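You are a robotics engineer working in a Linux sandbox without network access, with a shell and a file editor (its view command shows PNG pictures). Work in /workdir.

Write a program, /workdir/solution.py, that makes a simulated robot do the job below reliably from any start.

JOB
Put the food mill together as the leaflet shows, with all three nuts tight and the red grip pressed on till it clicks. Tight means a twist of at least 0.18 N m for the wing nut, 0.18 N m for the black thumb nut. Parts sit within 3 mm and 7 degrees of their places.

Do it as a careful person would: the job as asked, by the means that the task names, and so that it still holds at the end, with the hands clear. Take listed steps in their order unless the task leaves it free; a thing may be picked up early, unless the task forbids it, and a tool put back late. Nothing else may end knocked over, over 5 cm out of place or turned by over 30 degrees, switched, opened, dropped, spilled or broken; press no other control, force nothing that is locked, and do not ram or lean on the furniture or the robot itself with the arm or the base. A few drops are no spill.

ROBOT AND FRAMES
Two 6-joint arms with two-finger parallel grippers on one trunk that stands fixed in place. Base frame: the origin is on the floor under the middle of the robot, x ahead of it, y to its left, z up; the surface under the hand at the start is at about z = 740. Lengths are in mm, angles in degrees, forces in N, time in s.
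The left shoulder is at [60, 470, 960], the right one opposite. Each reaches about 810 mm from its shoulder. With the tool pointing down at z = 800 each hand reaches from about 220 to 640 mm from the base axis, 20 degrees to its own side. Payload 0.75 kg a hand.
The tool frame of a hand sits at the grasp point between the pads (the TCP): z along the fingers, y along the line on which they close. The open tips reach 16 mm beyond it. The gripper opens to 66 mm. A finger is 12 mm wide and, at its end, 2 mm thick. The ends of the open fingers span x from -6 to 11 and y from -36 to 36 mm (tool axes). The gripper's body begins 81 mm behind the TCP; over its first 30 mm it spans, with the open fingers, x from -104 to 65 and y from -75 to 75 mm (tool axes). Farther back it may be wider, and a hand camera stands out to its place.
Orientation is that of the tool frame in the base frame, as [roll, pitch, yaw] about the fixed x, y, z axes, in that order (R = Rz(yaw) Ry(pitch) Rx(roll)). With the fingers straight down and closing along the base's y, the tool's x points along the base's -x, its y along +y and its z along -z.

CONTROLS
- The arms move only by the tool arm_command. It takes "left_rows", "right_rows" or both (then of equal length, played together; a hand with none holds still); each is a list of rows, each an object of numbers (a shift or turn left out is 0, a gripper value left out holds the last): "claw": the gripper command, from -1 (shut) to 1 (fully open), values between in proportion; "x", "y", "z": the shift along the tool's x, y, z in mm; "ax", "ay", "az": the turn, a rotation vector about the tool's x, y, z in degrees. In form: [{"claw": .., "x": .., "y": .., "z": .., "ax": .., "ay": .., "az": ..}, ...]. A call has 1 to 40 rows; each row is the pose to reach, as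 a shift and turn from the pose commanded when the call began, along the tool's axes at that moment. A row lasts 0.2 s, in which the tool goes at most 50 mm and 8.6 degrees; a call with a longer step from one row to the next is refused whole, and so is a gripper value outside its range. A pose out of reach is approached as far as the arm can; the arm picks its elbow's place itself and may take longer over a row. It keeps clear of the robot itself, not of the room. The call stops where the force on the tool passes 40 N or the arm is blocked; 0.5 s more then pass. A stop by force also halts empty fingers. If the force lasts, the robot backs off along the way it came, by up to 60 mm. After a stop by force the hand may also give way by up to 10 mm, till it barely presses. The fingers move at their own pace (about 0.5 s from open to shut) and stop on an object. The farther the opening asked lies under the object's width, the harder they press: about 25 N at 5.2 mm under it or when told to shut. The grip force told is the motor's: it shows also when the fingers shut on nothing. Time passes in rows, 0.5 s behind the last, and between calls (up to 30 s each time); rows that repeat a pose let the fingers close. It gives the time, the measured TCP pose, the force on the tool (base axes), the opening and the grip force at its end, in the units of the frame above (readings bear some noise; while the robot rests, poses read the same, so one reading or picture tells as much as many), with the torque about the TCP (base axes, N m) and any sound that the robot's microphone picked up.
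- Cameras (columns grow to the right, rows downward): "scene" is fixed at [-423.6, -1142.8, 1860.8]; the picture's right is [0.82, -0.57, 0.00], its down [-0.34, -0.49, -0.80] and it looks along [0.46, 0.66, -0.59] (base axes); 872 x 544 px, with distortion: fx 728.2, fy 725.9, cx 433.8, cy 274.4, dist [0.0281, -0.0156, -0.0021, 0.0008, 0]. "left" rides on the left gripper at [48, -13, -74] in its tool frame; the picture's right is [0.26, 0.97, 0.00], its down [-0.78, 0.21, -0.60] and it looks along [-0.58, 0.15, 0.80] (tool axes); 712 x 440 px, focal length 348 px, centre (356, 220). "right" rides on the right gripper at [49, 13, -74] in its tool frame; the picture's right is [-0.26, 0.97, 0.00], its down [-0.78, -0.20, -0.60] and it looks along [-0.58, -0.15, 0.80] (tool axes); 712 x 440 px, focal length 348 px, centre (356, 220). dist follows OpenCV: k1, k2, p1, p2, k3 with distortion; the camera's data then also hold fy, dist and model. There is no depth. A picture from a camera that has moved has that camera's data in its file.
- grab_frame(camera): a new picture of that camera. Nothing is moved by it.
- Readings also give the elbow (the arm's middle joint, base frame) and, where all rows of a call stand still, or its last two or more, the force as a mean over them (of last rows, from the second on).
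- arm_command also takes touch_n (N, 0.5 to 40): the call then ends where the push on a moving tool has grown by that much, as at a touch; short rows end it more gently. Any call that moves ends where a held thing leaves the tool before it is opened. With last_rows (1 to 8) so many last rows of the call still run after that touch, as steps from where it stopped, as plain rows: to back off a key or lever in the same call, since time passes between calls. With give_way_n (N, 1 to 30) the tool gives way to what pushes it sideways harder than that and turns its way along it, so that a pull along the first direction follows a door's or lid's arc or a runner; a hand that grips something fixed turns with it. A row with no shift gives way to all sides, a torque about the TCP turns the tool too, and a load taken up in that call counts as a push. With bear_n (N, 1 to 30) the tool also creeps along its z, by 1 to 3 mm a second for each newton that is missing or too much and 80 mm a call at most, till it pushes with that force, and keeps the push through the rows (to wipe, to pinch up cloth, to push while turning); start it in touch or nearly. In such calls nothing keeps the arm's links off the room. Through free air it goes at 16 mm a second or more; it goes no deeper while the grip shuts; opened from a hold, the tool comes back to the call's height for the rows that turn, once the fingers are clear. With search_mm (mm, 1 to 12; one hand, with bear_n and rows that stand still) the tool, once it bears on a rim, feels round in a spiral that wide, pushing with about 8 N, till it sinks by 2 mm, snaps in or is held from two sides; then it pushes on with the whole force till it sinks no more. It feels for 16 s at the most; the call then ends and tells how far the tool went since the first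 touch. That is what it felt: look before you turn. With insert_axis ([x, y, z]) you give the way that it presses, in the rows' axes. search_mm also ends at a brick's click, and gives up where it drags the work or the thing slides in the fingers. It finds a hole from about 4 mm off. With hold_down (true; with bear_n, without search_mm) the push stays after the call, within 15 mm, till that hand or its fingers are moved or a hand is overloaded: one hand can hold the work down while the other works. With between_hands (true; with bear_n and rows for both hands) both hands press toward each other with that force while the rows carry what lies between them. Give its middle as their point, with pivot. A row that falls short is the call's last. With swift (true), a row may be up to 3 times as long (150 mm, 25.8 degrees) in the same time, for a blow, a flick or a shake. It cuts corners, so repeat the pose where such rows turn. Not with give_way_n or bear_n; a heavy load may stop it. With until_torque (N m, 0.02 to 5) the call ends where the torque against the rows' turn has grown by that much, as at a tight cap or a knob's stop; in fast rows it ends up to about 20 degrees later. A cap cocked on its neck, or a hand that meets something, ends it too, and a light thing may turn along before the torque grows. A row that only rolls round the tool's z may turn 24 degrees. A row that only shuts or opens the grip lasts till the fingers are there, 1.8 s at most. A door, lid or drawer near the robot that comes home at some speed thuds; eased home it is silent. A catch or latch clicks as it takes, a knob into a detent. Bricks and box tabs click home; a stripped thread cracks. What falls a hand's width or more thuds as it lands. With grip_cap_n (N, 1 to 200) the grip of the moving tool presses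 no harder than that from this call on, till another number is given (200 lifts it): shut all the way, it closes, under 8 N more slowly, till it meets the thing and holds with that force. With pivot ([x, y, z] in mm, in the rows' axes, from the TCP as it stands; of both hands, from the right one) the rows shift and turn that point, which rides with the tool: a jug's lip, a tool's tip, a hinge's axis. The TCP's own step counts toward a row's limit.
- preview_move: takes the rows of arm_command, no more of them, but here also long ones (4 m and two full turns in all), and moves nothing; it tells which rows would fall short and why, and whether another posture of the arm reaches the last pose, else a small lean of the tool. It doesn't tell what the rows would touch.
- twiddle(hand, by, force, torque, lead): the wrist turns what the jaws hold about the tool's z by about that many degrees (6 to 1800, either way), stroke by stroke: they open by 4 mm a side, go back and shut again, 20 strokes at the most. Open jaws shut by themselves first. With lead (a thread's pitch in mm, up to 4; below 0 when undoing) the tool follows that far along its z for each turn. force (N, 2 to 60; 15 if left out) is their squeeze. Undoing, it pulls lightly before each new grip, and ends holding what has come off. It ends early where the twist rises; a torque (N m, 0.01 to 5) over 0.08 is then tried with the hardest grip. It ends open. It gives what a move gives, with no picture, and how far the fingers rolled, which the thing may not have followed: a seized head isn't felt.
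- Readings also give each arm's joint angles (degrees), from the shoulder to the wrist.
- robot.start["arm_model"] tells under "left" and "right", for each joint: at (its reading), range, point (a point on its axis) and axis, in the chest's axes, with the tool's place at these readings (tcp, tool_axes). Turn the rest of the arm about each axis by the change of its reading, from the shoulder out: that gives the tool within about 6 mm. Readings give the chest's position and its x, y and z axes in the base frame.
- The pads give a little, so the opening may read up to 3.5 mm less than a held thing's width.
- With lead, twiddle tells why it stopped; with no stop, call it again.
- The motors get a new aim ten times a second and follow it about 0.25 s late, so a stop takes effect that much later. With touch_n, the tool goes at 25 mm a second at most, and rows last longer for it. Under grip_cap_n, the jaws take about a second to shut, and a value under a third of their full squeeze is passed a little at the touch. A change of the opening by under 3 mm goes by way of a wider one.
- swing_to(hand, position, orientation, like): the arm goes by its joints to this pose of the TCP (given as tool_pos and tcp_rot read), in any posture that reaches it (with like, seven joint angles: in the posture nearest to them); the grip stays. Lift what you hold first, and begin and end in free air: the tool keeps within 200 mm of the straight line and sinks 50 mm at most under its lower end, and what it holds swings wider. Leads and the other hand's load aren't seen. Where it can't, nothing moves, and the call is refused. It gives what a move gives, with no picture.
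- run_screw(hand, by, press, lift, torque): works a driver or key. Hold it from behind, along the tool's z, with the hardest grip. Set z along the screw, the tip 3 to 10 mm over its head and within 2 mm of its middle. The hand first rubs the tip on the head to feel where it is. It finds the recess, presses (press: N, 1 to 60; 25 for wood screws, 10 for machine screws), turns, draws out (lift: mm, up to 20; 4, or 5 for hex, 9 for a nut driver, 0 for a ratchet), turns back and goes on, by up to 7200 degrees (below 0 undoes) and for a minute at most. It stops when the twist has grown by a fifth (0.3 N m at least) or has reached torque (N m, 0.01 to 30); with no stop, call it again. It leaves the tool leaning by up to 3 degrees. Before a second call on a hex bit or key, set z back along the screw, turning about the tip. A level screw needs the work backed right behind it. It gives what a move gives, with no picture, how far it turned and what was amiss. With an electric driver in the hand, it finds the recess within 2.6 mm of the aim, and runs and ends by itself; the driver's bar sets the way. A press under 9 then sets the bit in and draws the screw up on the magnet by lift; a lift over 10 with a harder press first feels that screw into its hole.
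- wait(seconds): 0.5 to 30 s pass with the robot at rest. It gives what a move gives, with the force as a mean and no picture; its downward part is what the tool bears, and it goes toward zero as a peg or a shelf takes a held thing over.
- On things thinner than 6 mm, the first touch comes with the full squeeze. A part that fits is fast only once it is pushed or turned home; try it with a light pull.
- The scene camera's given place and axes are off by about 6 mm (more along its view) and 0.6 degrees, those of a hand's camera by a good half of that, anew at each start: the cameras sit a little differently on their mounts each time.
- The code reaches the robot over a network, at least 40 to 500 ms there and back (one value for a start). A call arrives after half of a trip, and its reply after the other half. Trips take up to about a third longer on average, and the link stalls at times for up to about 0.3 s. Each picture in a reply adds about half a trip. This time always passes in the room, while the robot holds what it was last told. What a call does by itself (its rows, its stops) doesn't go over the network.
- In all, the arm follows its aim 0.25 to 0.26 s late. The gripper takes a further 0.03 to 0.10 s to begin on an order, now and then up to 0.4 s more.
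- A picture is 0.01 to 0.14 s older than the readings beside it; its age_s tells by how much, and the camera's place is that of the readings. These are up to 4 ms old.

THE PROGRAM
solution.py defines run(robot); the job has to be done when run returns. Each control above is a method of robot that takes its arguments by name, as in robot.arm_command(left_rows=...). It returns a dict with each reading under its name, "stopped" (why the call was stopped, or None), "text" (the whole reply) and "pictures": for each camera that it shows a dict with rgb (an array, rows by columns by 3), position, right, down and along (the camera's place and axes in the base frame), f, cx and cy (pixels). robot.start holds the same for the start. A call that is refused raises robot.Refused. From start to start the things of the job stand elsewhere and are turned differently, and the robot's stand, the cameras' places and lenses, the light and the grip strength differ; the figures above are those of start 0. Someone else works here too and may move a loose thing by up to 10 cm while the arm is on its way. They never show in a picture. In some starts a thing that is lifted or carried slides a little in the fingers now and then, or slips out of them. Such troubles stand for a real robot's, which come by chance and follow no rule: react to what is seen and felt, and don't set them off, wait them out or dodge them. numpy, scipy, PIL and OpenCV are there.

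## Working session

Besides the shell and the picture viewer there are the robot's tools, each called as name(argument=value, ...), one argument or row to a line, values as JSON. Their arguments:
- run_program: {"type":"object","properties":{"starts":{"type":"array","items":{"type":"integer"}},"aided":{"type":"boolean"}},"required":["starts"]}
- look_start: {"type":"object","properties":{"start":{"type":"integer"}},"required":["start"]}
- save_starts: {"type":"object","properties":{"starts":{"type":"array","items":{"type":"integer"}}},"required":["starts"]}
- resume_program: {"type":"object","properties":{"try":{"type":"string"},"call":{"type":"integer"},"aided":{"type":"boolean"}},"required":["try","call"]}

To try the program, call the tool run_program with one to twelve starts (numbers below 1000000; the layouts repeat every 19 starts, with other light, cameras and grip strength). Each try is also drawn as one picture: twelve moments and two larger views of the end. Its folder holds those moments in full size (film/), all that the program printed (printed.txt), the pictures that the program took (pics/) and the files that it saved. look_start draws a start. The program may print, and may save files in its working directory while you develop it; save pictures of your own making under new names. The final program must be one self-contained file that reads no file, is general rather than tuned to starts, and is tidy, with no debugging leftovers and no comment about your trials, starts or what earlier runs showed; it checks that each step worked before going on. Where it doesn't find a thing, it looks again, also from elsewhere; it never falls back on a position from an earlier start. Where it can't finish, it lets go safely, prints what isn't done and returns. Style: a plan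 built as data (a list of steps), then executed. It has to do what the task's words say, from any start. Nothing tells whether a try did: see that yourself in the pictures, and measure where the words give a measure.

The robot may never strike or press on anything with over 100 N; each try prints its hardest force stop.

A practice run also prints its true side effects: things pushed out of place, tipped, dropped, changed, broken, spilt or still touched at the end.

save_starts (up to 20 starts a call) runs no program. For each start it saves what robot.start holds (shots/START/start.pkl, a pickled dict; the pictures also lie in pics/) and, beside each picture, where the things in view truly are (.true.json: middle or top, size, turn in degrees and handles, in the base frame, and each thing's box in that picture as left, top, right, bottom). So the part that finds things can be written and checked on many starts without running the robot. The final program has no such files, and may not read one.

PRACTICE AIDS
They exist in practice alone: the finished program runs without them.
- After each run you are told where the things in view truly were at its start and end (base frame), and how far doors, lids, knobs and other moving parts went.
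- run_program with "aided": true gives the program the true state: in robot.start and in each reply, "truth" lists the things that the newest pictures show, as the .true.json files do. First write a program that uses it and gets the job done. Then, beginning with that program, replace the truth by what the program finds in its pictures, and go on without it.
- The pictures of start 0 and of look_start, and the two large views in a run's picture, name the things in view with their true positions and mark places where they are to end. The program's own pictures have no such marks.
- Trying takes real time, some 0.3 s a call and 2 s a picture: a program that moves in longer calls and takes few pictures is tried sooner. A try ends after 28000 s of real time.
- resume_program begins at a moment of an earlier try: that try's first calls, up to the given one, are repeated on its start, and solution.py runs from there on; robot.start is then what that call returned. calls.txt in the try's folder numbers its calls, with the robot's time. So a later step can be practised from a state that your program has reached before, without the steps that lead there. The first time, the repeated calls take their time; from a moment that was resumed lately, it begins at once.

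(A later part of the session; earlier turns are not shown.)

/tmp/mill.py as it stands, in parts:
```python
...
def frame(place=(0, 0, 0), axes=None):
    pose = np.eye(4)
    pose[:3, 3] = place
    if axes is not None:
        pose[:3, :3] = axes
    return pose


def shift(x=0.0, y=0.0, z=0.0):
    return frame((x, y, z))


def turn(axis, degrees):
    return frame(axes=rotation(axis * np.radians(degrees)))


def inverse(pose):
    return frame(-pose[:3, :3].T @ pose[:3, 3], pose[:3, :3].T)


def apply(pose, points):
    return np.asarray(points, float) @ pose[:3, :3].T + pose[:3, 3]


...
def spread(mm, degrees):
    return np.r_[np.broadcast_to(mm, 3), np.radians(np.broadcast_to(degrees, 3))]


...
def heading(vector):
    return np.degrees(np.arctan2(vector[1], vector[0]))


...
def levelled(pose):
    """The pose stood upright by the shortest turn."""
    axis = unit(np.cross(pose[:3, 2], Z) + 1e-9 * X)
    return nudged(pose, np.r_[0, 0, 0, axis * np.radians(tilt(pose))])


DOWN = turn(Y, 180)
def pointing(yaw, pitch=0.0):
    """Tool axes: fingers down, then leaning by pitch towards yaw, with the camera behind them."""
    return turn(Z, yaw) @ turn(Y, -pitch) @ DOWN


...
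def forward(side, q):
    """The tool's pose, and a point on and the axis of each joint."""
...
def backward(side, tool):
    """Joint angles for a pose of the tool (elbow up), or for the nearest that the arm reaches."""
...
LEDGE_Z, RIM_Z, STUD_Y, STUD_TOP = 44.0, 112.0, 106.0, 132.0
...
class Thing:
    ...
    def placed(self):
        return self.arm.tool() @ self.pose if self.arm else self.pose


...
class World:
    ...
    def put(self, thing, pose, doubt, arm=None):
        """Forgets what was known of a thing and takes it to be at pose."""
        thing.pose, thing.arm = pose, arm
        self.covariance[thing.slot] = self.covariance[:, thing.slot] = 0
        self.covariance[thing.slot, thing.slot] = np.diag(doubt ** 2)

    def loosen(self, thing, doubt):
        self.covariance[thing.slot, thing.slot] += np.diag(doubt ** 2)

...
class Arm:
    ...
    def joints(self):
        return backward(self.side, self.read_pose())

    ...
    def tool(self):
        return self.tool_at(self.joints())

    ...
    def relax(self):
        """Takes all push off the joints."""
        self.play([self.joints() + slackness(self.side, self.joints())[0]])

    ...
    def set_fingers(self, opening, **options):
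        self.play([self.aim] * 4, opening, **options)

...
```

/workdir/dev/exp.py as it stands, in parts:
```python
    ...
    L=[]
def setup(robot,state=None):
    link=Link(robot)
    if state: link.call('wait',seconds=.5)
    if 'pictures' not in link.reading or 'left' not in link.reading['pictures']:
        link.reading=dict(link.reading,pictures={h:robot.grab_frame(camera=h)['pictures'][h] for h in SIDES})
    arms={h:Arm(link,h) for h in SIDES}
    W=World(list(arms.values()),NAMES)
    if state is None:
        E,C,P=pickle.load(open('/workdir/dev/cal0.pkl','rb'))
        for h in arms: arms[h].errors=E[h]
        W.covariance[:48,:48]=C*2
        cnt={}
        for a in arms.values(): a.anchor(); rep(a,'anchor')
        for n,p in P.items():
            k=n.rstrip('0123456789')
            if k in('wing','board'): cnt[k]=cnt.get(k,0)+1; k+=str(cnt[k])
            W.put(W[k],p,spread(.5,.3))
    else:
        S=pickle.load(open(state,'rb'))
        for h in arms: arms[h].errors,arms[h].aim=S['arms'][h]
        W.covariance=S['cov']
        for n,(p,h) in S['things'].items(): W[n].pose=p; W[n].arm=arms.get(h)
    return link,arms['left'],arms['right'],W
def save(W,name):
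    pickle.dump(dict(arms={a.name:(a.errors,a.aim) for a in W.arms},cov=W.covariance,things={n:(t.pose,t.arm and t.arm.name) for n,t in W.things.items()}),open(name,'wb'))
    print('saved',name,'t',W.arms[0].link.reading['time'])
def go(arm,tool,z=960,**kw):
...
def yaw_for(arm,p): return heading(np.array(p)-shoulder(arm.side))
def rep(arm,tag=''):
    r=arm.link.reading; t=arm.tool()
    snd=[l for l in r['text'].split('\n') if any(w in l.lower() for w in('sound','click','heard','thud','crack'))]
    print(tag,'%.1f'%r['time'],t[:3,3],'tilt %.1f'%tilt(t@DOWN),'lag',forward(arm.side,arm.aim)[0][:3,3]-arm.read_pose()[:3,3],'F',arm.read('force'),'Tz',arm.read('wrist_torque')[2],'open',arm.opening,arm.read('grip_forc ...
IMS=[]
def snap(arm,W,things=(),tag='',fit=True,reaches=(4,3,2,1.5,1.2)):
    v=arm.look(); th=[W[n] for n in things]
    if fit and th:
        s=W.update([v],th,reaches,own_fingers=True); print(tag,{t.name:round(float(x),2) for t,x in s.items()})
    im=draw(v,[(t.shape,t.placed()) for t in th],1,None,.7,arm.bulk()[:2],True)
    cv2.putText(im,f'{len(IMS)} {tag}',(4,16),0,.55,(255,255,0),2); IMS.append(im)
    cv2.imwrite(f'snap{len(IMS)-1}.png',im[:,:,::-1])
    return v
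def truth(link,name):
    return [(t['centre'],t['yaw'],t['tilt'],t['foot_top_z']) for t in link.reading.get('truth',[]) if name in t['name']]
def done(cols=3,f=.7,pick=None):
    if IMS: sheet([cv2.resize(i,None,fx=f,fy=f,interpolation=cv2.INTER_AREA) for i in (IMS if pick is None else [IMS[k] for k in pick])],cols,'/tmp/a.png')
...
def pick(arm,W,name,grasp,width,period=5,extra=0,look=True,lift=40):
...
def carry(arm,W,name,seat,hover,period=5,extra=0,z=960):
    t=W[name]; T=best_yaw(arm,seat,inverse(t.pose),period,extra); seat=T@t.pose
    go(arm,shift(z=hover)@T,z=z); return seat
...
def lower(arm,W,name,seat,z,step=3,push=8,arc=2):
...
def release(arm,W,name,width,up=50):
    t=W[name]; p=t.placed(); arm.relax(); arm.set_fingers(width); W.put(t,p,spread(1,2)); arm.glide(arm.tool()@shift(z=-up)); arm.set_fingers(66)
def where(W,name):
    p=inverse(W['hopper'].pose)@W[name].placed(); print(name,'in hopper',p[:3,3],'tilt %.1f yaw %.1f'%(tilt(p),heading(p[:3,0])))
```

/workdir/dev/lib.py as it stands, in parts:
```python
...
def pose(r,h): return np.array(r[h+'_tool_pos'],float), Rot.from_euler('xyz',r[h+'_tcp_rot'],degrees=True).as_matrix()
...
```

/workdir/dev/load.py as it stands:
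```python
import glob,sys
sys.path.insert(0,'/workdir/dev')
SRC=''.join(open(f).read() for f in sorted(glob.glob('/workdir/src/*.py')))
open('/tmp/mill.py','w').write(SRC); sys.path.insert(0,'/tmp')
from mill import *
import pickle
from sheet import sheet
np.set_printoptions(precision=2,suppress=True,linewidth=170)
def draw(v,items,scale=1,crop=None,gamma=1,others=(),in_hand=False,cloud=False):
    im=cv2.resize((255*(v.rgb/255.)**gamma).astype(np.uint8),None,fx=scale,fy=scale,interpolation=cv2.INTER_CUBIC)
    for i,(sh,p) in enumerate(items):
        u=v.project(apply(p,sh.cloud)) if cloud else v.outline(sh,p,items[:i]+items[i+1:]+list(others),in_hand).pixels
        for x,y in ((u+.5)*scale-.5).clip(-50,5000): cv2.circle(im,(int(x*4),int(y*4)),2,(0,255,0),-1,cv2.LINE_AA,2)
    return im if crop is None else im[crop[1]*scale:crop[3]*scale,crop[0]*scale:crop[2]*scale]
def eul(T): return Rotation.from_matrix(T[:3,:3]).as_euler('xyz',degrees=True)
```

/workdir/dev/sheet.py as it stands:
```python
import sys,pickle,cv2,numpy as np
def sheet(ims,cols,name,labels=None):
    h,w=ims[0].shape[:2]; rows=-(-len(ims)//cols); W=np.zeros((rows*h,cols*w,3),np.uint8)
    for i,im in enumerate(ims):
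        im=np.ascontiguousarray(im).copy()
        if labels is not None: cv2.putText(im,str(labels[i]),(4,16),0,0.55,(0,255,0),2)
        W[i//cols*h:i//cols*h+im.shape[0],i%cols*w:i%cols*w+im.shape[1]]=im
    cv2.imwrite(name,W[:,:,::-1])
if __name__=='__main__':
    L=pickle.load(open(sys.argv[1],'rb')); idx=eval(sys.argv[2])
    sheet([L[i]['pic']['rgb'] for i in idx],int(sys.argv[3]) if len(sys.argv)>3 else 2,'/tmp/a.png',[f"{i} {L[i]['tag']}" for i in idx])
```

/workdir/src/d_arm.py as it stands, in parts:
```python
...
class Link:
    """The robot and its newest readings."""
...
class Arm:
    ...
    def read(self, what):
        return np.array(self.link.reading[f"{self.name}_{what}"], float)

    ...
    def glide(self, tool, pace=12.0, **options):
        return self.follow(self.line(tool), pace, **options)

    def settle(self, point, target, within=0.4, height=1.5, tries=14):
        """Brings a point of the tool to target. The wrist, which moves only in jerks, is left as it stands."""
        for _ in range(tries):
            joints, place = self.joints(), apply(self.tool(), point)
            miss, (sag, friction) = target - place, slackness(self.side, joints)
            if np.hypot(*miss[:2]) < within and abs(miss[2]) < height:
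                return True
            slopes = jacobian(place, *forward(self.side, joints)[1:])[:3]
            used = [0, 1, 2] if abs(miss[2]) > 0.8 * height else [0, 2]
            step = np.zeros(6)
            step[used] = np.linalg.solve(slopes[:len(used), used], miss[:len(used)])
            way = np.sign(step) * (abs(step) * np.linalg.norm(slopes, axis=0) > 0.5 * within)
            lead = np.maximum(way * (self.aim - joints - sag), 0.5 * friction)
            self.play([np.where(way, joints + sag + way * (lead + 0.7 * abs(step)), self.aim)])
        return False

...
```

View /tmp/a.png

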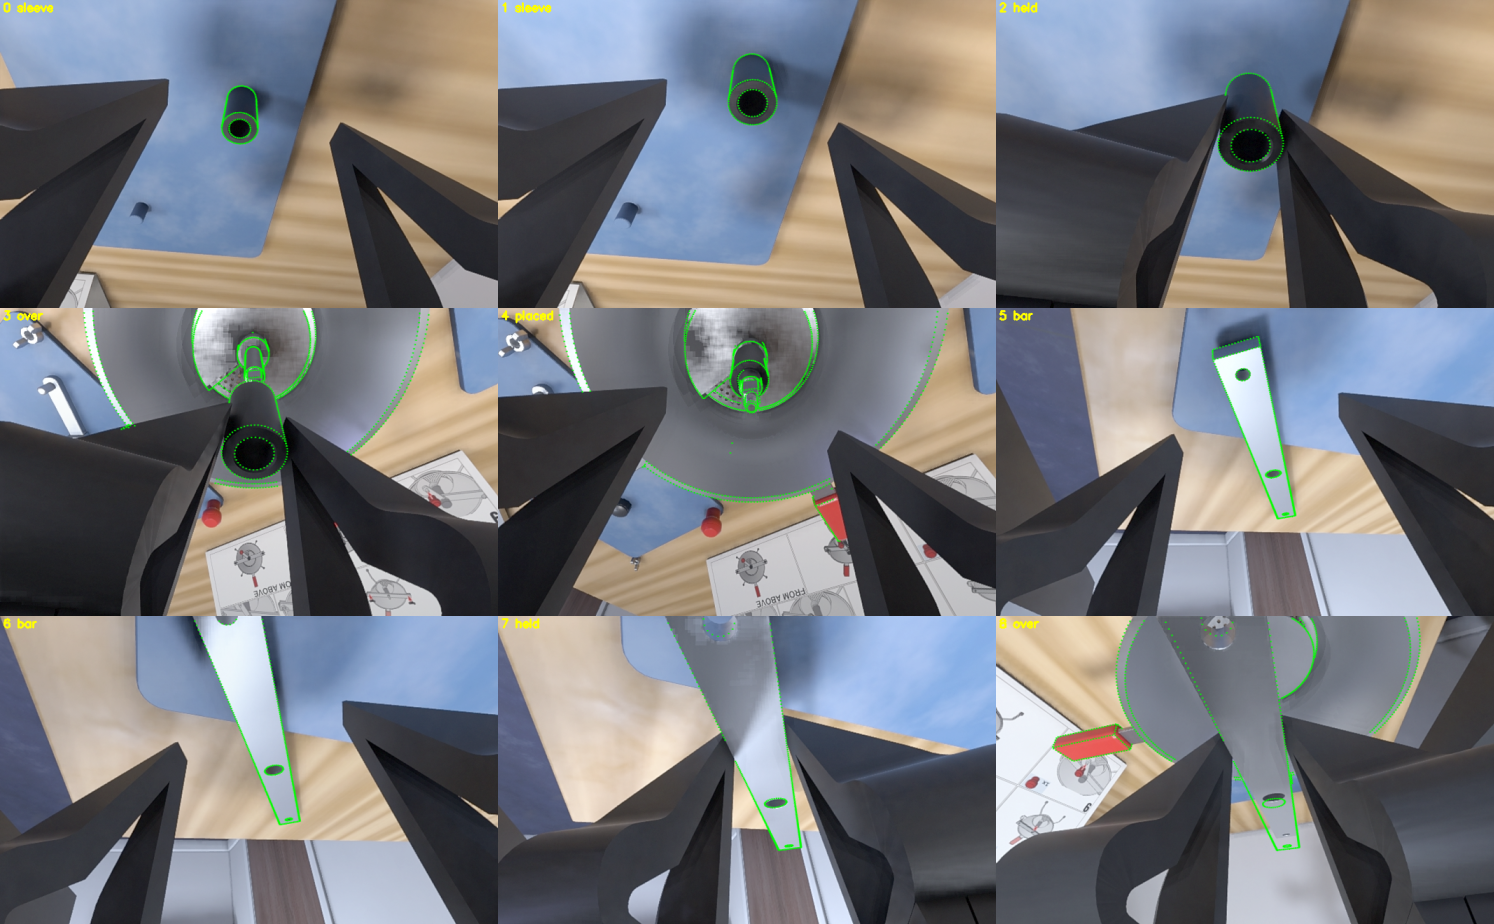

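```bash
cd /workdir && python3 - <<'E'
s=open('src/d_arm.py').read()
s=s.replace("lead = np.maximum(way * (self.aim - joints - sag), 0.5 * friction)","lead = np.clip(way * (self.aim - joints - sag), 0.5 * friction, friction + 0.004)")
open('src/d_arm.py','w').write(s)
s=open('dev/exp.py').read()
s=s.replace("def setup(robot,state=None):\n    link=Link(robot)\n","""class CLink(Link):
    n=0
    def call(self,c,**a):
        self.n+=1; r=Link.call(self,c,**a)
        if r.get('stopped') and c=='arm_command': print('   STOP',self.n,r['stopped'])
        return r
def setup(robot,state=None):
    link=CLink(robot)
    if state: link.n=pickle.load(open(state,'rb')).get('n',86)
""").replace("dict(arms={","dict(n=W.arms[0].link.n,arms={").replace("'t',W.arms[0].link.reading['time'])","'call',W.arms[0].link.n)")
s=s.replace("{h:robot.grab_frame(camera=h)","{h:link.call('grab_frame',camera=h)")
open('dev/exp.py','w').write(s)
E
cat > solution.py <<'E'
import sys; sys.path.insert(0,'/workdir/dev')
from exp import *
def run(robot):
    link,L,R,W=setup(robot,'/workdir/runs/012_start0/s2.pkl')
    H=W['hopper']
    pick(L,W,'sleeve',shift(z=40)@DOWN,22)
    seat=carry(L,W,'sleeve',W['paddle'].pose@shift(z=22.3),90,z=980); snap(L,W,['sleeve','hopper','paddle'],'over'); 
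    L.settle(W['sleeve'].pose[:3,3],apply(seat,(0,0,83))); L.glide(shift(z=10)@seat@inverse(W['sleeve'].pose),pace=5)
    lower(L,W,'sleeve',seat,-3,step=4,push=4,arc=0); rep(L,'down')
    release(L,W,'sleeve',36,70); snap(L,W,['sleeve','hopper','paddle'],'placed'); where(W,'sleeve')
    go(L,frame((300,380,1050))@DOWN); save(W,'s3.pkl')
    B=W['bar']
    for p in ((345,-10,960),(390,-40,970)): go(R,frame(p)@pointing(yaw_for(R,p)+(p[0]-360),15)); snap(R,W,['hopper','paddle'],'hopper')
    G=shift(z=2.8)@pointing(0,25)@shift(x=-2,z=-14)
    pick(R,W,'bar',G,22,period=180)
    seat=carry(R,W,'bar',H.pose@shift(z=RIM_Z)@turn(Z,90),50,period=180); snap(R,W,['bar','hopper','paddle'],'over'); rep(R)
    R.glide(shift(z=24)@seat@inverse(B.pose),pace=5); snap(R,W,['bar','hopper'],'over'); where(W,'bar'); save(W,'s4.pkl')
    R.settle(B.pose[:3,3],apply(seat,(0,0,23))); where(W,'bar')
    lower(R,W,'bar',seat,-3,push=6); where(W,'bar');snap(R,W,['bar','hopper'],'down'); where(W,'bar'); print(truth(link,'bar'))
    release(R,W,'bar',36,70); snap(R,W,['bar','hopper'],'placed'); where(W,'bar')
    save(W,'s5.pkl'); done(pick=range(-9,0))
E
```

```text
(no output)
```

resume_program(
  try="012_start0",
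  call=86,
  aided=true,
)

```text
start 0: the program ran to its end; ended at 248 s after 69 calls; force stops 0; side effects: none; picture: runs/015_start0/film.png
truly, at the start (base frame, mm): food mill hopper middle [420.0, 100.0, 806.0], turned -93.0 degrees; sieve disc middle [290.0, 323.0, 758.0], turned 27.0 degrees; mill paddle middle [465.0, 413.0, 800.0], turned 11.0 degrees; spacer sleeve middle [352.0, 427.0, 770.0], turned 28.0 degrees; bridge bar middle [334.0, -300.0, 751.0], turned -55.0 degrees; mill crank middle [332.0, -114.0, 761.0], turned 148.0 degrees; wing nut middle [564.0, -270.0, 749.0], turned 145.0 degrees; wing nut middle [265.0, -67.0, 757.0], turned 90.0 degrees; black thumb nut middle [452.0, -165.0, 757.0], turned 29.0 degrees; red crank grip middle [537.0, -69.0, 768.0], turned 115.0 degrees; blue drying board middle [398.0, -163.0, 744.0], turned -89.0 degrees; blue drying board middle [406.0, 370.0, 753.0], turned -90.0 degrees; mill leaflet middle [732.0, 44.0, 873.0], turned -91.0 degrees
truly, at the end (base frame, mm): food mill hopper middle [420.0, 100.0, 806.0], turned -93.0 degrees; sieve disc middle [382.0, 101.0, 794.0], turned 12.0 degrees; mill paddle middle [382.0, 101.0, 838.0], turned -30.0 degrees; spacer sleeve middle [382.0, 101.0, 830.0], turned -13.0 degrees; bridge bar middle [382.0, 102.0, 856.0], turned 87.0 degrees; mill crank middle [332.0, -114.0, 761.0], turned 148.0 degrees; wing nut middle [564.0, -270.0, 749.0], turned 145.0 degrees; wing nut middle [265.0, -67.0, 757.0], turned 90.0 degrees; black thumb nut middle [452.0, -165.0, 757.0], turned 29.0 degrees; red crank grip middle [538.0, -69.0, 768.0], turned 115.0 degrees; blue drying board middle [398.0, -162.0, 744.0], turned -89.0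 degrees; blue drying board middle [406.0, 370.0, 753.0], turned -90.0 degrees; mill leaflet middle [732.0, 44.0, 873.0], turned -91.0 degrees
sleeve {'sleeve': 0.81}
sleeve {'sleeve': 0.77}
settle True
shut 148.3 [351.16 427.56 789.38] tilt 0.3 lag [ 5.29 -0.42  2.8 ] F [-2.2  0.2  1.9] Tz -0.07 open 20.8 24.9 None []
lifted 150.3 [350.46 427.74 828.77] tilt 0.4 lag [ 7.2  -1.23  9.33] F [-0.7  0.  -7. ] Tz -0.02 open 20.8 25.4 None []
held {'sleeve': 0.71}
in hand moved [-0.96  0.02  0.19] [-0.08 -0.45 -0.16] rel [-0.58 -0.05 40.35] [  0.34  -0.45 -35.39]
over {'sleeve': 0.64, 'hopper': 0.84, 'paddle': 0.51}
   [ 0.  -0.2  7.5] ex1.4 F[0. 0. 3.]
   [ 0.7 -0.7  3.5] ex1.4 F[ 1. -1.  4.]
   [ 0.2 -0.2 -0.1] ex1.8 F[-0.  1.  6.]
   [ 0.7 -0.9 -0.4] ex5.5 F[ 4. -3. 13.]
down 172.9 [381.63 100.66 849.63] tilt 0.2 lag [ 0.15 -1.26 -1.24] F [ 3.8 -3.1 12.6] Tz -0.03 open 20.7 25.0 None []
placed {'sleeve': 0.77, 'hopper': 0.83, 'paddle': 0.53}
sleeve in hopper [ 1.37 -2.09 68.67] tilt 1.3 yaw -10.5
saved s3.pkl call 119
hopper {'hopper': 0.65, 'paddle': 0.51}
hopper {'hopper': 0.69, 'paddle': 0.54}
bar {'bar': 0.93}
bar {'bar': 0.93}
settle True
shut 214.2 [ 331.58 -298.56  764.38] tilt 21.7 lag [3.79 2.4  2.78] F [-4.  -5.   2.2] Tz 0.08 open 21.5 24.7 None []
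lifted 216.2 [ 330.77 -299.26  803.24] tilt 21.6 lag [ 6.22  5.13 10.55] F [-1.2 -0.7 -7.5] Tz 0.12 open 21.5 24.9 None []
held {'bar': 0.88}
in hand moved [-0.33 -0.43  0.47] [-0.34 -0.22  0.03] rel [ 2.76 -0.23 16.94] [-0.78 24.77 -0.24]
over {'bar': 0.76, 'hopper': 0.65, 'paddle': 0.64}
 229.9 [379.22  98.31 916.73] tilt 24.6 lag [ 0.34  2.8  31.6 ] F [ 7.5 10.  -2.9] Tz 0.02 open 21.5 25.3 None []
over {'bar': 0.7, 'hopper': 0.66}
bar in hopper [ -0.49  -0.08 133.66] tilt 0.3 yaw 90.0
saved s4.pkl call 142
bar in hopper [ -0.09   0.36 134.17] tilt 0.1 yaw 90.1
   [ 0.1  0.3 15.5] ex-3.7 F[-5. -8. -0.]
   [ 0.2  0.7 14.3] ex-1.9 F[3. 5. 2.]
   [ 0.6  1.1 13. ] ex-0.2 F[3. 3. 2.]
   [ 0.8  1.7 11.9] ex1.7 F[-3. -5.  6.]
   [ 0.6  1.2 11.9] ex4.7 F[-10. -15.   4.]
   [ 0.8  1.8 11.9] ex7.7 F[-3. -3.  9.]
bar in hopper [  0.64   1.84 123.88] tilt 0.2 yaw 90.1
down {'bar': 0.67, 'hopper': 0.62}
bar in hopper [  0.6    1.82 123.88] tilt 0.2 yaw 90.1
[([382.0, 103.0, 868.0], 87.0, 0, [864.0, 872.0])]
placed {'bar': 0.47, 'hopper': 0.75}
bar in hopper [  0.6    1.87 123.99] tilt 1.5 yaw 90.1
saved s5.pkl call 155
```

View /tmp/a.png

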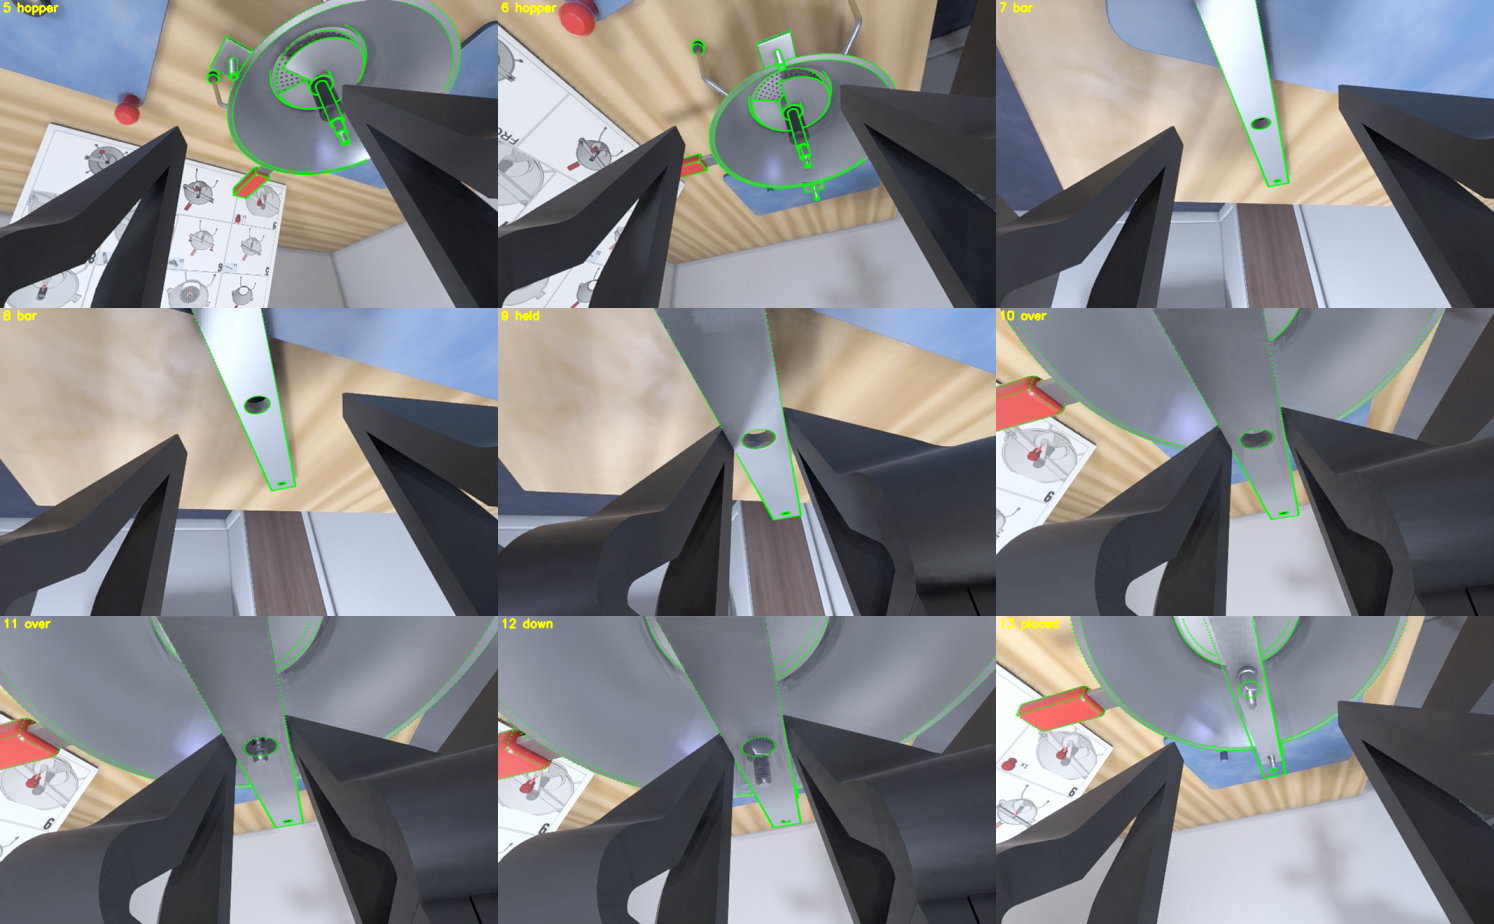

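```bash
cd /workdir
cat >> dev/exp.py <<'E'
def roll(arm,deg,down=0,opening=None,step=22,pre=0,**kw):
    n=int(np.ceil(abs(deg)/step)); a0=forward(arm.side,arm.aim)[0]
    rows=[dict(az=0.)]*pre+[dict(az=float(deg*k/n),z=float(down*k/n)) for k in range(1,n+1)]
    if opening is not None: rows=[dict(r,claw=2*opening/66-1) for r in rows]
    r=arm.link.call('arm_command',**{arm.name+'_rows':rows},**kw)
    arm.aim=arm.joints() if r['stopped'] else backward(arm.side,a0@shift(z=down)@turn(Z,deg))
    return r
def extra(link):
    return [l for l in link.reading['text'].split('\n') if not l.startswith(('left','right','chest','time'))]
E
cat > solution.py <<'E'
import sys; sys.path.insert(0,'/workdir/dev')
from exp import *
def run(robot):
    link,L,R,W=setup(robot,'/workdir/runs/015_start0/s5.pkl')
    H=W['hopper']; W.put(W['bar'],H.pose@shift(z=RIM_Z)@turn(Z,90),spread(.5,.3))
    N=W['wing2']
    pick(R,W,'wing2',shift(z=17.5)@DOWN,14,period=180)
    seat=carry(R,W,'wing2',H.pose@shift(y=-STUD_Y,z=STUD_TOP),15,extra=-150); snap(R,W,['wing2','hopper','bar'],'over'); rep(R); print(np.degrees(R.joints()))
    R.glide(shift(z=5)@seat@inverse(N.pose),pace=5); snap(R,W,['wing2','hopper'],'over'); save(W,'s6.pkl')
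    R.settle(N.pose[:3,3],apply(seat,(0,0,3))); where(W,'wing2')
    lower(R,W,'wing2',seat,-5,step=2,push=2.5,arc=4); snap(R,W,['wing2'],'down'); where(W,'wing2'); print(truth(link,'wing'))
    for k in range(3):
        roll(R,-100*np.sign(R.joints()[5]) if k==0 and 0 else 100,.4); rep(R,'roll'); where(W,'wing2'); print(np.degrees(R.joints()[5]),truth(link,'wing'),extra(link))
    snap(R,W,['wing2'],'rolled')
    save(W,'s7.pkl'); done(pick=range(-6,0))
E
sed -i 's/extra=-150/extra=150*-R.side*-1/' solution.py; python3 - <<'E'
import sys; sys.path.insert(0,'/workdir/dev')
from load import *
T=frame((375,-4,900))@pointing(56)
print(np.degrees(backward(-1,T)),np.degrees(backward(-1,T@turn(Z,30))))
E
```

```text
[55.94 48.05 45.09  0.   86.86 -0.06] [55.94 48.05 45.09  0.   86.86 29.94]
```

resume_program(
  try="015_start0",
  call=155,
  aided=true,
)

```text
start 0: the program ran to its end; ended at 301 s after 38 calls; force stops 0; side effects: mill nut r is still touched; picture: runs/016_start0/film.png
truly, at the start (base frame, mm): food mill hopper middle [420.0, 100.0, 806.0], turned -93.0 degrees; sieve disc middle [290.0, 323.0, 758.0], turned 27.0 degrees; mill paddle middle [465.0, 413.0, 800.0], turned 11.0 degrees; spacer sleeve middle [352.0, 427.0, 770.0], turned 28.0 degrees; bridge bar middle [334.0, -300.0, 751.0], turned -55.0 degrees; mill crank middle [332.0, -114.0, 761.0], turned 148.0 degrees; wing nut middle [564.0, -270.0, 749.0], turned 145.0 degrees; wing nut middle [265.0, -67.0, 757.0], turned 90.0 degrees; black thumb nut middle [452.0, -165.0, 757.0], turned 29.0 degrees; red crank grip middle [537.0, -69.0, 768.0], turned 115.0 degrees; blue drying board middle [398.0, -163.0, 744.0], turned -89.0 degrees; blue drying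 board middle [406.0, 370.0, 753.0], turned -90.0 degrees; mill leaflet middle [732.0, 44.0, 873.0], turned -91.0 degrees
truly, at the end (base frame, mm): food mill hopper middle [421.0, 98.0, 806.0], turned -94.0 degrees; sieve disc middle [382.0, 100.0, 794.0], turned 11.0 degrees; mill paddle middle [383.0, 100.0, 838.0], turned -31.0 degrees; spacer sleeve middle [383.0, 99.0, 830.0], turned -14.0 degrees; bridge bar middle [383.0, 100.0, 856.0], turned 86.0 degrees; mill crank middle [332.0, -114.0, 761.0], turned 148.0 degrees; wing nut middle [564.0, -270.0, 749.0], turned 145.0 degrees; wing nut middle [375.0, -5.0, 874.0], turned -70.0 degrees; black thumb nut middle [452.0, -165.0, 757.0], turned 29.0 degrees; red crank grip middle [538.0, -69.0, 768.0], turned 115.0 degrees; blue drying board middle [398.0, -162.0, 744.0], turned -89.0 degrees; blue drying board middle [406.0, 370.0, 753.0], turned -90.0 degrees; mill leaflet middle [732.0, 44.0, 873.0], turned -91.0 degrees
wing2 {'wing2': 0.67}
wing2 {'wing2': 0.58}
settle True
shut 270.2 [265.14 -64.68 768.52] tilt 0.4 lag [ 5.26  6.56 13.68] F [-1.9 -2.7  0.3] Tz -0.02 open 12.8 24.8 None []
lifted 272.2 [265.88 -65.46 806.93] tilt 0.4 lag [ 4.54  7.58 19.55] F [-0.7 -0.5 -7. ] Tz 0.0 open 12.8 25.1 None []
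held {'wing2': 0.34}
in hand moved [-0.65 -0.36 -0.18] [-0.05 -0.5   0.21] rel [ 1.29  0.81 18.71] [ 0.08 -0.17 -0.11]
over {'wing2': 0.22, 'hopper': 0.39, 'bar': 0.85}
 284.4 [374.46  -2.81 907.33] tilt 0.1 lag [ 1.95  1.39 22.37] F [13.7 19.7 -0.1] Tz 0.0 open 12.7 24.9 None []
[  55.61   48.31   43.22    1.12   88.41 -150.42]
over {'wing2': 0.2, 'hopper': 0.41}
saved s6.pkl call 180
wing2 in hopper [   0.38 -106.16  134.9 ] tilt 0.3 yaw -150.0
   [-0.8  0.4  0.9] ex-0.1 F[1. 1. 3.]
   [-1.2 -0.1 -0.9] ex0.1 F[1. 2. 3.]
   [-1.7 -1.9 -6.3] ex-3.2 F[-5. -9.  1.]
down {'wing2': 0.26}
wing2 in hopper [  -1.45 -107.92  125.8 ] tilt 1.5 yaw -150.0
[([564.0, -270.0, 749.0], 145.0, 1, [740.0, 757.0]), ([376.0, -4.0, 874.0], -145.0, 0, [866.0, 883.0])]
roll 297.2 [371.54  -3.01 884.87] tilt 0.8 lag [0.5  1.25 7.26] F [ 0.4 -0.3  2. ] Tz 0.06 open 12.2 24.8 None []
wing2 in hopper [  -4.24 -107.25  125.5 ] tilt 0.7 yaw 110.9
-50.47279947863601 [([564.0, -270.0, 749.0], 145.0, 1, [740.0, 757.0]), ([374.0, -6.0, 874.0], 128.0, 0, [866.0, 883.0])] []
roll 299.0 [375.45  -6.42 884.36] tilt 1.0 lag [-3.4   4.65  7.36] F [1.5 0.1 4.2] Tz 0.04 open 12.2 25.1 None []
wing2 in hopper [  -1.3  -108.48  124.97] tilt 1.8 yaw 10.7
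49.20080722856553 [([564.0, -270.0, 749.0], 145.0, 1, [740.0, 757.0]), ([373.0, -7.0, 874.0], 29.0, 0, [865.0, 882.0])] []
roll 300.7 [374.17  -8.53 884.17] tilt 1.5 lag [-2.1   6.76  7.16] F [-3.8 -6.8  5.8] Tz 0.08 open 12.2 25.1 None []
wing2 in hopper [  -0.3  -110.16  124.77] tilt 2.7 yaw -89.7
149.66872017281523 [([564.0, -270.0, 749.0], 145.0, 1, [740.0, 757.0]), ([375.0, -5.0, 874.0], -70.0, 0, [865.0, 882.0])] []
rolled {'wing2': 0.18}
saved s7.pkl call 193
```

View /tmp/a.png

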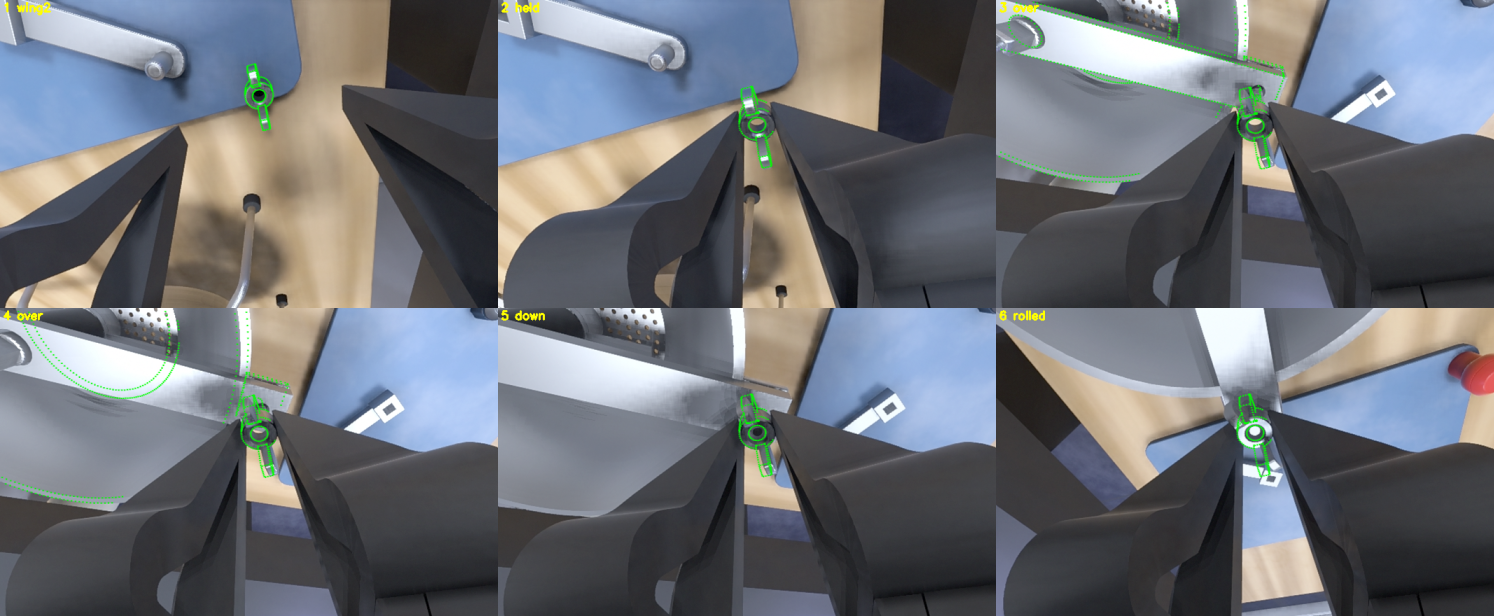

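```bash
cd /workdir && cat > solution.py <<'E'
import sys; sys.path.insert(0,'/workdir/dev')
from exp import *
def run(robot):
    link,L,R,W=setup(robot,'/workdir/runs/016_start0/s7.pkl')
    H=W['hopper']; N=W['wing2']; P=N.placed()
    R.relax(); R.set_fingers(44); W.put(N,P,spread(2,3)); W.loosen(H,spread((2,2,0),(0,0,1)))
    R.glide(levelled(R.tool()@DOWN)@DOWN); snap(R,W,['wing2','hopper'],'open'); where(W,'wing2')
    for k in range(16):
        roll(R,-180,opening=44)
        if k in(0,5): snap(R,W,['wing2','hopper'],'back'); where(W,'wing2')
        z=max(N.pose[2,3]-.5*k,860.3)
        ok=R.settle((0,0,0),np.r_[apply(H.pose,(0,-STUD_Y,0))[:2],z+18.3],.6,.8); R.set_fingers(0); o=R.opening; t0=R.read('wrist_torque')[2]
        r=roll(R,180,.5,step=15,until_torque=.08)
        print(k,ok,link.n,o,R.opening,t0,R.read('wrist_torque')[2],R.tool()[:3,3],truth(link,'wing')[-1],extra(link))
        if r['stopped']: break
        R.set_fingers(44)
    save(W,'s8.pkl')
    for k in range(14):
        roll(R,5); print('%.1f'%np.degrees(R.joints()[5]),'%.1f'%np.degrees(R.aim[5]),R.opening,R.read('wrist_torque')[2],truth(link,'wing')[-1][:2],truth(link,'hopper')[0][:2],extra(link))
    snap(R,W,['wing2'],'tight',fit=False)
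    done()
E
```

```text
(no output)
```

resume_program(
  try="016_start0",
  call=193,
  aided=true,
)

```text
start 0: the program ran to its end; ended at 553 s after 182 calls; force stops 0; side effects: mill nut r is still touched; picture: runs/017_start0/film.png
truly, at the start (base frame, mm): food mill hopper middle [420.0, 100.0, 806.0], turned -93.0 degrees; sieve disc middle [290.0, 323.0, 758.0], turned 27.0 degrees; mill paddle middle [465.0, 413.0, 800.0], turned 11.0 degrees; spacer sleeve middle [352.0, 427.0, 770.0], turned 28.0 degrees; bridge bar middle [334.0, -300.0, 751.0], turned -55.0 degrees; mill crank middle [332.0, -114.0, 761.0], turned 148.0 degrees; wing nut middle [564.0, -270.0, 749.0], turned 145.0 degrees; wing nut middle [265.0, -67.0, 757.0], turned 90.0 degrees; black thumb nut middle [452.0, -165.0, 757.0], turned 29.0 degrees; red crank grip middle [537.0, -69.0, 768.0], turned 115.0 degrees; blue drying board middle [398.0, -163.0, 744.0], turned -89.0 degrees; blue drying board middle [406.0, 370.0, 753.0], turned -90.0 degrees; mill leaflet middle [732.0, 44.0, 873.0], turned -91.0 degrees
truly, at the end (base frame, mm): food mill hopper middle [438.0, 89.0, 806.0], turned -113.0 degrees; sieve disc middle [402.0, 104.0, 794.0], turned -8.0 degrees; mill paddle middle [402.0, 104.0, 838.0], turned -49.0 degrees; spacer sleeve middle [402.0, 104.0, 830.0], turned -32.0 degrees; bridge bar middle [403.0, 104.0, 856.0], turned 67.0 degrees; mill crank middle [332.0, -114.0, 761.0], turned 148.0 degrees; wing nut middle [564.0, -270.0, 749.0], turned 145.0 degrees; wing nut middle [362.0, 6.0, 869.0], turned 142.0 degrees; black thumb nut middle [452.0, -165.0, 757.0], turned 29.0 degrees; red crank grip middle [538.0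, -69.0, 768.0], turned 115.0 degrees; blue drying board middle [398.0, -162.0, 744.0], turned -89.0 degrees; blue drying board middle [406.0, 370.0, 753.0], turned -90.0 degrees; mill leaflet middle [732.0, 44.0, 873.0], turned -91.0 degrees
2 True 244 12.9 12.8 -0.05 0.09 [377.03  -5.19 884.75] ([378.0, -2.0, 874.0], 95.0, 1, [865.0, 883.0]) []
3 True 251 12.9 11.9 0.02 0.01 [374.83  -4.19 880.84] ([376.0, -4.0, 872.0], -72.0, 0, [863.0, 880.0]) []
4 False 269 12.2 12.2 -0.02 0.05 [376.83  -5.6  882.34] ([377.0, -3.0, 871.0], 110.0, 0, [863.0, 880.0]) []
back {'wing2': 0.1, 'hopper': 0.22}
wing2 in hopper [  -0.28 -110.61  124.64] tilt 2.4 yaw -90.4
5 True 287 12.0 12.0 0.03 0.06 [375.22  -2.99 880.64] ([376.0, -3.0, 871.0], -70.0, 0, [862.0, 879.0]) []
6 True 304 12.0 12.0 0.02 0.04 [374.23  -3.69 880.15] ([375.0, -3.0, 870.0], 110.0, 0, [862.0, 879.0]) []
7 True 318 11.8 11.8 0.03 0.02 [373.53  -3.78 881.76] ([374.0, -2.0, 871.0], -69.0, 0, [862.0, 880.0]) []
8 True 329 12.1 12.1 0.02 0.02 [373.14  -4.48 879.25] ([374.0, -3.0, 869.0], 111.0, 0, [861.0, 878.0]) []
9 False 347 12.2 12.2 0.02 0.03 [373.94  -5.28 879.65] ([375.0, -4.0, 869.0], -68.0, 0, [860.0, 877.0]) []
   STOP 360 stopped in row 7 (right hand): the torque grew by the amount asked; the commanded pose is now the measured one
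10 True 360 12.6 12.6 -0.03 -0.13 [374.33  -4.48 879.05] ([374.0, -4.0, 868.0], -166.0, 0, [860.0, 877.0]) ['stopped in row 7 (right hand): the torque grew by the amount asked; the commanded pose is now the measured one']
saved s8.pkl call 360
67.6 69.5 12.5 0.19 ([374.0, -4.0, 868.0], -166.0) ([421.0, 99.0, 806.0], -94.0) []
72.3 74.5 12.5 0.19 ([374.0, -4.0, 868.0], -169.0) ([421.0, 99.0, 806.0], -94.0) []
76.7 79.5 12.6 0.22 ([374.0, -4.0, 868.0], -173.0) ([421.0, 99.0, 806.0], -94.0) []
81.6 84.5 12.5 0.29 ([374.0, -4.0, 868.0], -175.0) ([421.0, 99.0, 806.0], -94.0) []
86.7 89.5 12.6 0.31 ([371.0, -2.0, 868.0], -179.0) ([420.0, 100.0, 806.0], -96.0) []
91.1 94.5 12.8 0.36 ([371.0, -2.0, 868.0], 178.0) ([420.0, 100.0, 806.0], -96.0) []
95.9 99.5 12.9 0.44 ([371.0, -2.0, 868.0], 174.0) ([420.0, 100.0, 806.0], -96.0) []
100.6 104.5 13.2 0.52 ([371.0, -2.0, 868.0], 170.0) ([420.0, 100.0, 806.0], -96.0) []
105.8 109.5 13.3 0.46 ([368.0, 0.0, 868.0], 165.0) ([419.0, 100.0, 806.0], -97.0) []
110.1 114.5 13.3 0.6 ([364.0, 3.0, 868.0], 162.0) ([418.0, 101.0, 806.0], -99.0) []
115.2 119.5 13.1 0.54 ([363.0, 4.0, 869.0], 157.0) ([421.0, 100.0, 806.0], -101.0) []
121.0 124.5 13.1 0.38 ([362.0, 5.0, 869.0], 151.0) ([428.0, 96.0, 806.0], -106.0) []
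126.0 129.5 13.1 0.33 ([362.0, 5.0, 869.0], 146.0) ([436.0, 91.0, 806.0], -110.0) []
130.0 134.5 13.1 0.57 ([362.0, 6.0, 869.0], 142.0) ([438.0, 89.0, 806.0], -113.0) []
```

```bash
cd /workdir && head -20 runs/017_start0/printed.txt
```

```text
open {'wing2': 0.22, 'hopper': 0.24}
wing2 in hopper [  -0.3  -110.88  124.29] tilt 2.9 yaw -90.6
back {'wing2': 0.21, 'hopper': 0.26}
wing2 in hopper [  -0.29 -110.62  124.67] tilt 2.6 yaw -90.5
0 False 218 13.0 13.0 0.05 0.05 [376.73  -7.01 882.84] ([377.0, -3.0, 873.0], 92.0, 0, [865.0, 882.0]) []
1 True 229 12.8 12.8 0.04 0.04 [372.73  -4.29 883.04] ([374.0, -4.0, 873.0], -88.0, 0, [865.0, 882.0]) []
2 True 244 12.9 12.8 -0.05 0.09 [377.03  -5.19 884.75] ([378.0, -2.0, 874.0], 95.0, 1, [865.0, 883.0]) []
3 True 251 12.9 11.9 0.02 0.01 [374.83  -4.19 880.84] ([376.0, -4.0, 872.0], -72.0, 0, [863.0, 880.0]) []
4 False 269 12.2 12.2 -0.02 0.05 [376.83  -5.6  882.34] ([377.0, -3.0, 871.0], 110.0, 0, [863.0, 880.0]) []
back {'wing2': 0.1, 'hopper': 0.22}
wing2 in hopper [  -0.28 -110.61  124.64] tilt 2.4 yaw -90.4
5 True 287 12.0 12.0 0.03 0.06 [375.22  -2.99 880.64] ([376.0, -3.0, 871.0], -70.0, 0, [862.0, 879.0]) []
6 True 304 12.0 12.0 0.02 0.04 [374.23  -3.69 880.15] ([375.0, -3.0, 870.0], 110.0, 0, [862.0, 879.0]) []
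7 True 318 11.8 11.8 0.03 0.02 [373.53  -3.78 881.76] ([374.0, -2.0, 871.0], -69.0, 0, [862.0, 880.0]) []
8 True 329 12.1 12.1 0.02 0.02 [373.14  -4.48 879.25] ([374.0, -3.0, 869.0], 111.0, 0, [861.0, 878.0]) []
9 False 347 12.2 12.2 0.02 0.03 [373.94  -5.28 879.65] ([375.0, -4.0, 869.0], -68.0, 0, [860.0, 877.0]) []
   STOP 360 stopped in row 7 (right hand): the torque grew by the amount asked; the commanded pose is now the measured one
10 True 360 12.6 12.6 -0.03 -0.13 [374.33  -4.48 879.05] ([374.0, -4.0, 868.0], -166.0, 0, [860.0, 877.0]) ['stopped in row 7 (right hand): the torque grew by the amount asked; the commanded pose is now the measured one']
saved s8.pkl call 360
67.6 69.5 12.5 0.19 ([374.0, -4.0, 868.0], -166.0) ([421.0, 99.0, 806.0], -94.0) []
```

View /tmp/a.png

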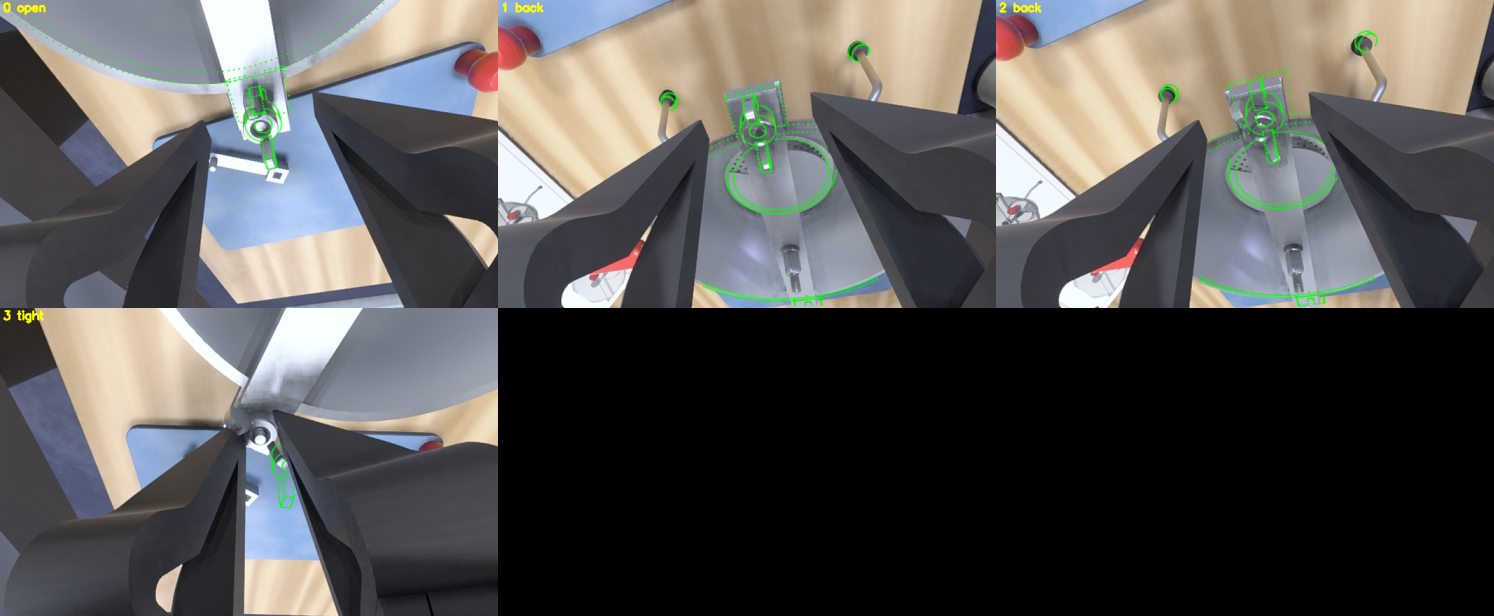

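```bash
cd /workdir
cat > solution.py <<'E'
import sys; sys.path.insert(0,'/workdir/dev')
from exp import *
WIDE=(14,12,10,8,6,4,3,2,1.5,1.2)
def run(robot):
    link,L,R,W=setup(robot,'/workdir/runs/017_start0/s8.pkl')
    H=W['hopper']; N=W['wing2']; C=W['crank']; P=W['paddle']
    R.relax(); R.set_fingers(44); R.glide(shift(z=60)@R.tool()); R.set_fingers(66)
    for n in ('hopper','bar','paddle','sleeve','disc'): W.loosen(W[n],spread((2,2,.1),(.1,.1,2)))
    N.pose=None
    for p in ((345,-10,960),(390,-20,950)): go(R,frame(p)@pointing(yaw_for(R,p)+(p[0]-360),15)); snap(R,W,['hopper','paddle','bar'],'hopper',reaches=WIDE)
    where(W,'paddle'); where(W,'bar'); print(H.pose[:3,3],heading(H.pose[:3,0]),truth(link,'paddle'))
    G=shift(z=3.5)@pointing(180,25)@shift(x=-2,z=-14)
    pick(R,W,'crank',G,20,period=360)
    seat=carry(R,W,'crank',levelled(P.pose@shift(z=77)),32,period=90); snap(R,W,['crank','hopper','paddle','bar'],'over'); rep(R)
    tip=apply(P.pose,(0,0,90)); seat[:2,3]=tip[:2]
    R.glide(shift(z=17)@seat@inverse(C.pose),pace=5); snap(R,W,['crank','paddle','bar'],'over'); where(W,'crank'); save(W,'s9.pkl')
    R.settle(C.pose[:3,3],apply(seat,(0,0,16))); where(W,'crank')
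    lower(R,W,'crank',seat,-3,push=5); where(W,'crank'); print(truth(link,'crank'),truth(link,'paddle'))
    release(R,W,'crank',36,60); snap(R,W,['crank','hopper','paddle'],'placed',reaches=WIDE); where(W,'crank'); print(truth(link,'crank'))
    G=shift(z=19)@DOWN
    pick(R,W,'thumb',G,26)
    seat=carry(R,W,'thumb',frame((285,-78,749)),10,z=850); lower(R,W,'thumb',seat,-3,push=3,arc=0); release(R,W,'thumb',44); snap(R,W,['thumb'],'relay',reaches=WIDE)
    go(R,frame((300,-380,1050))@DOWN)
    save(W,'s10.pkl'); done(pick=range(-12,0))
E
```

```text
(no output)
```

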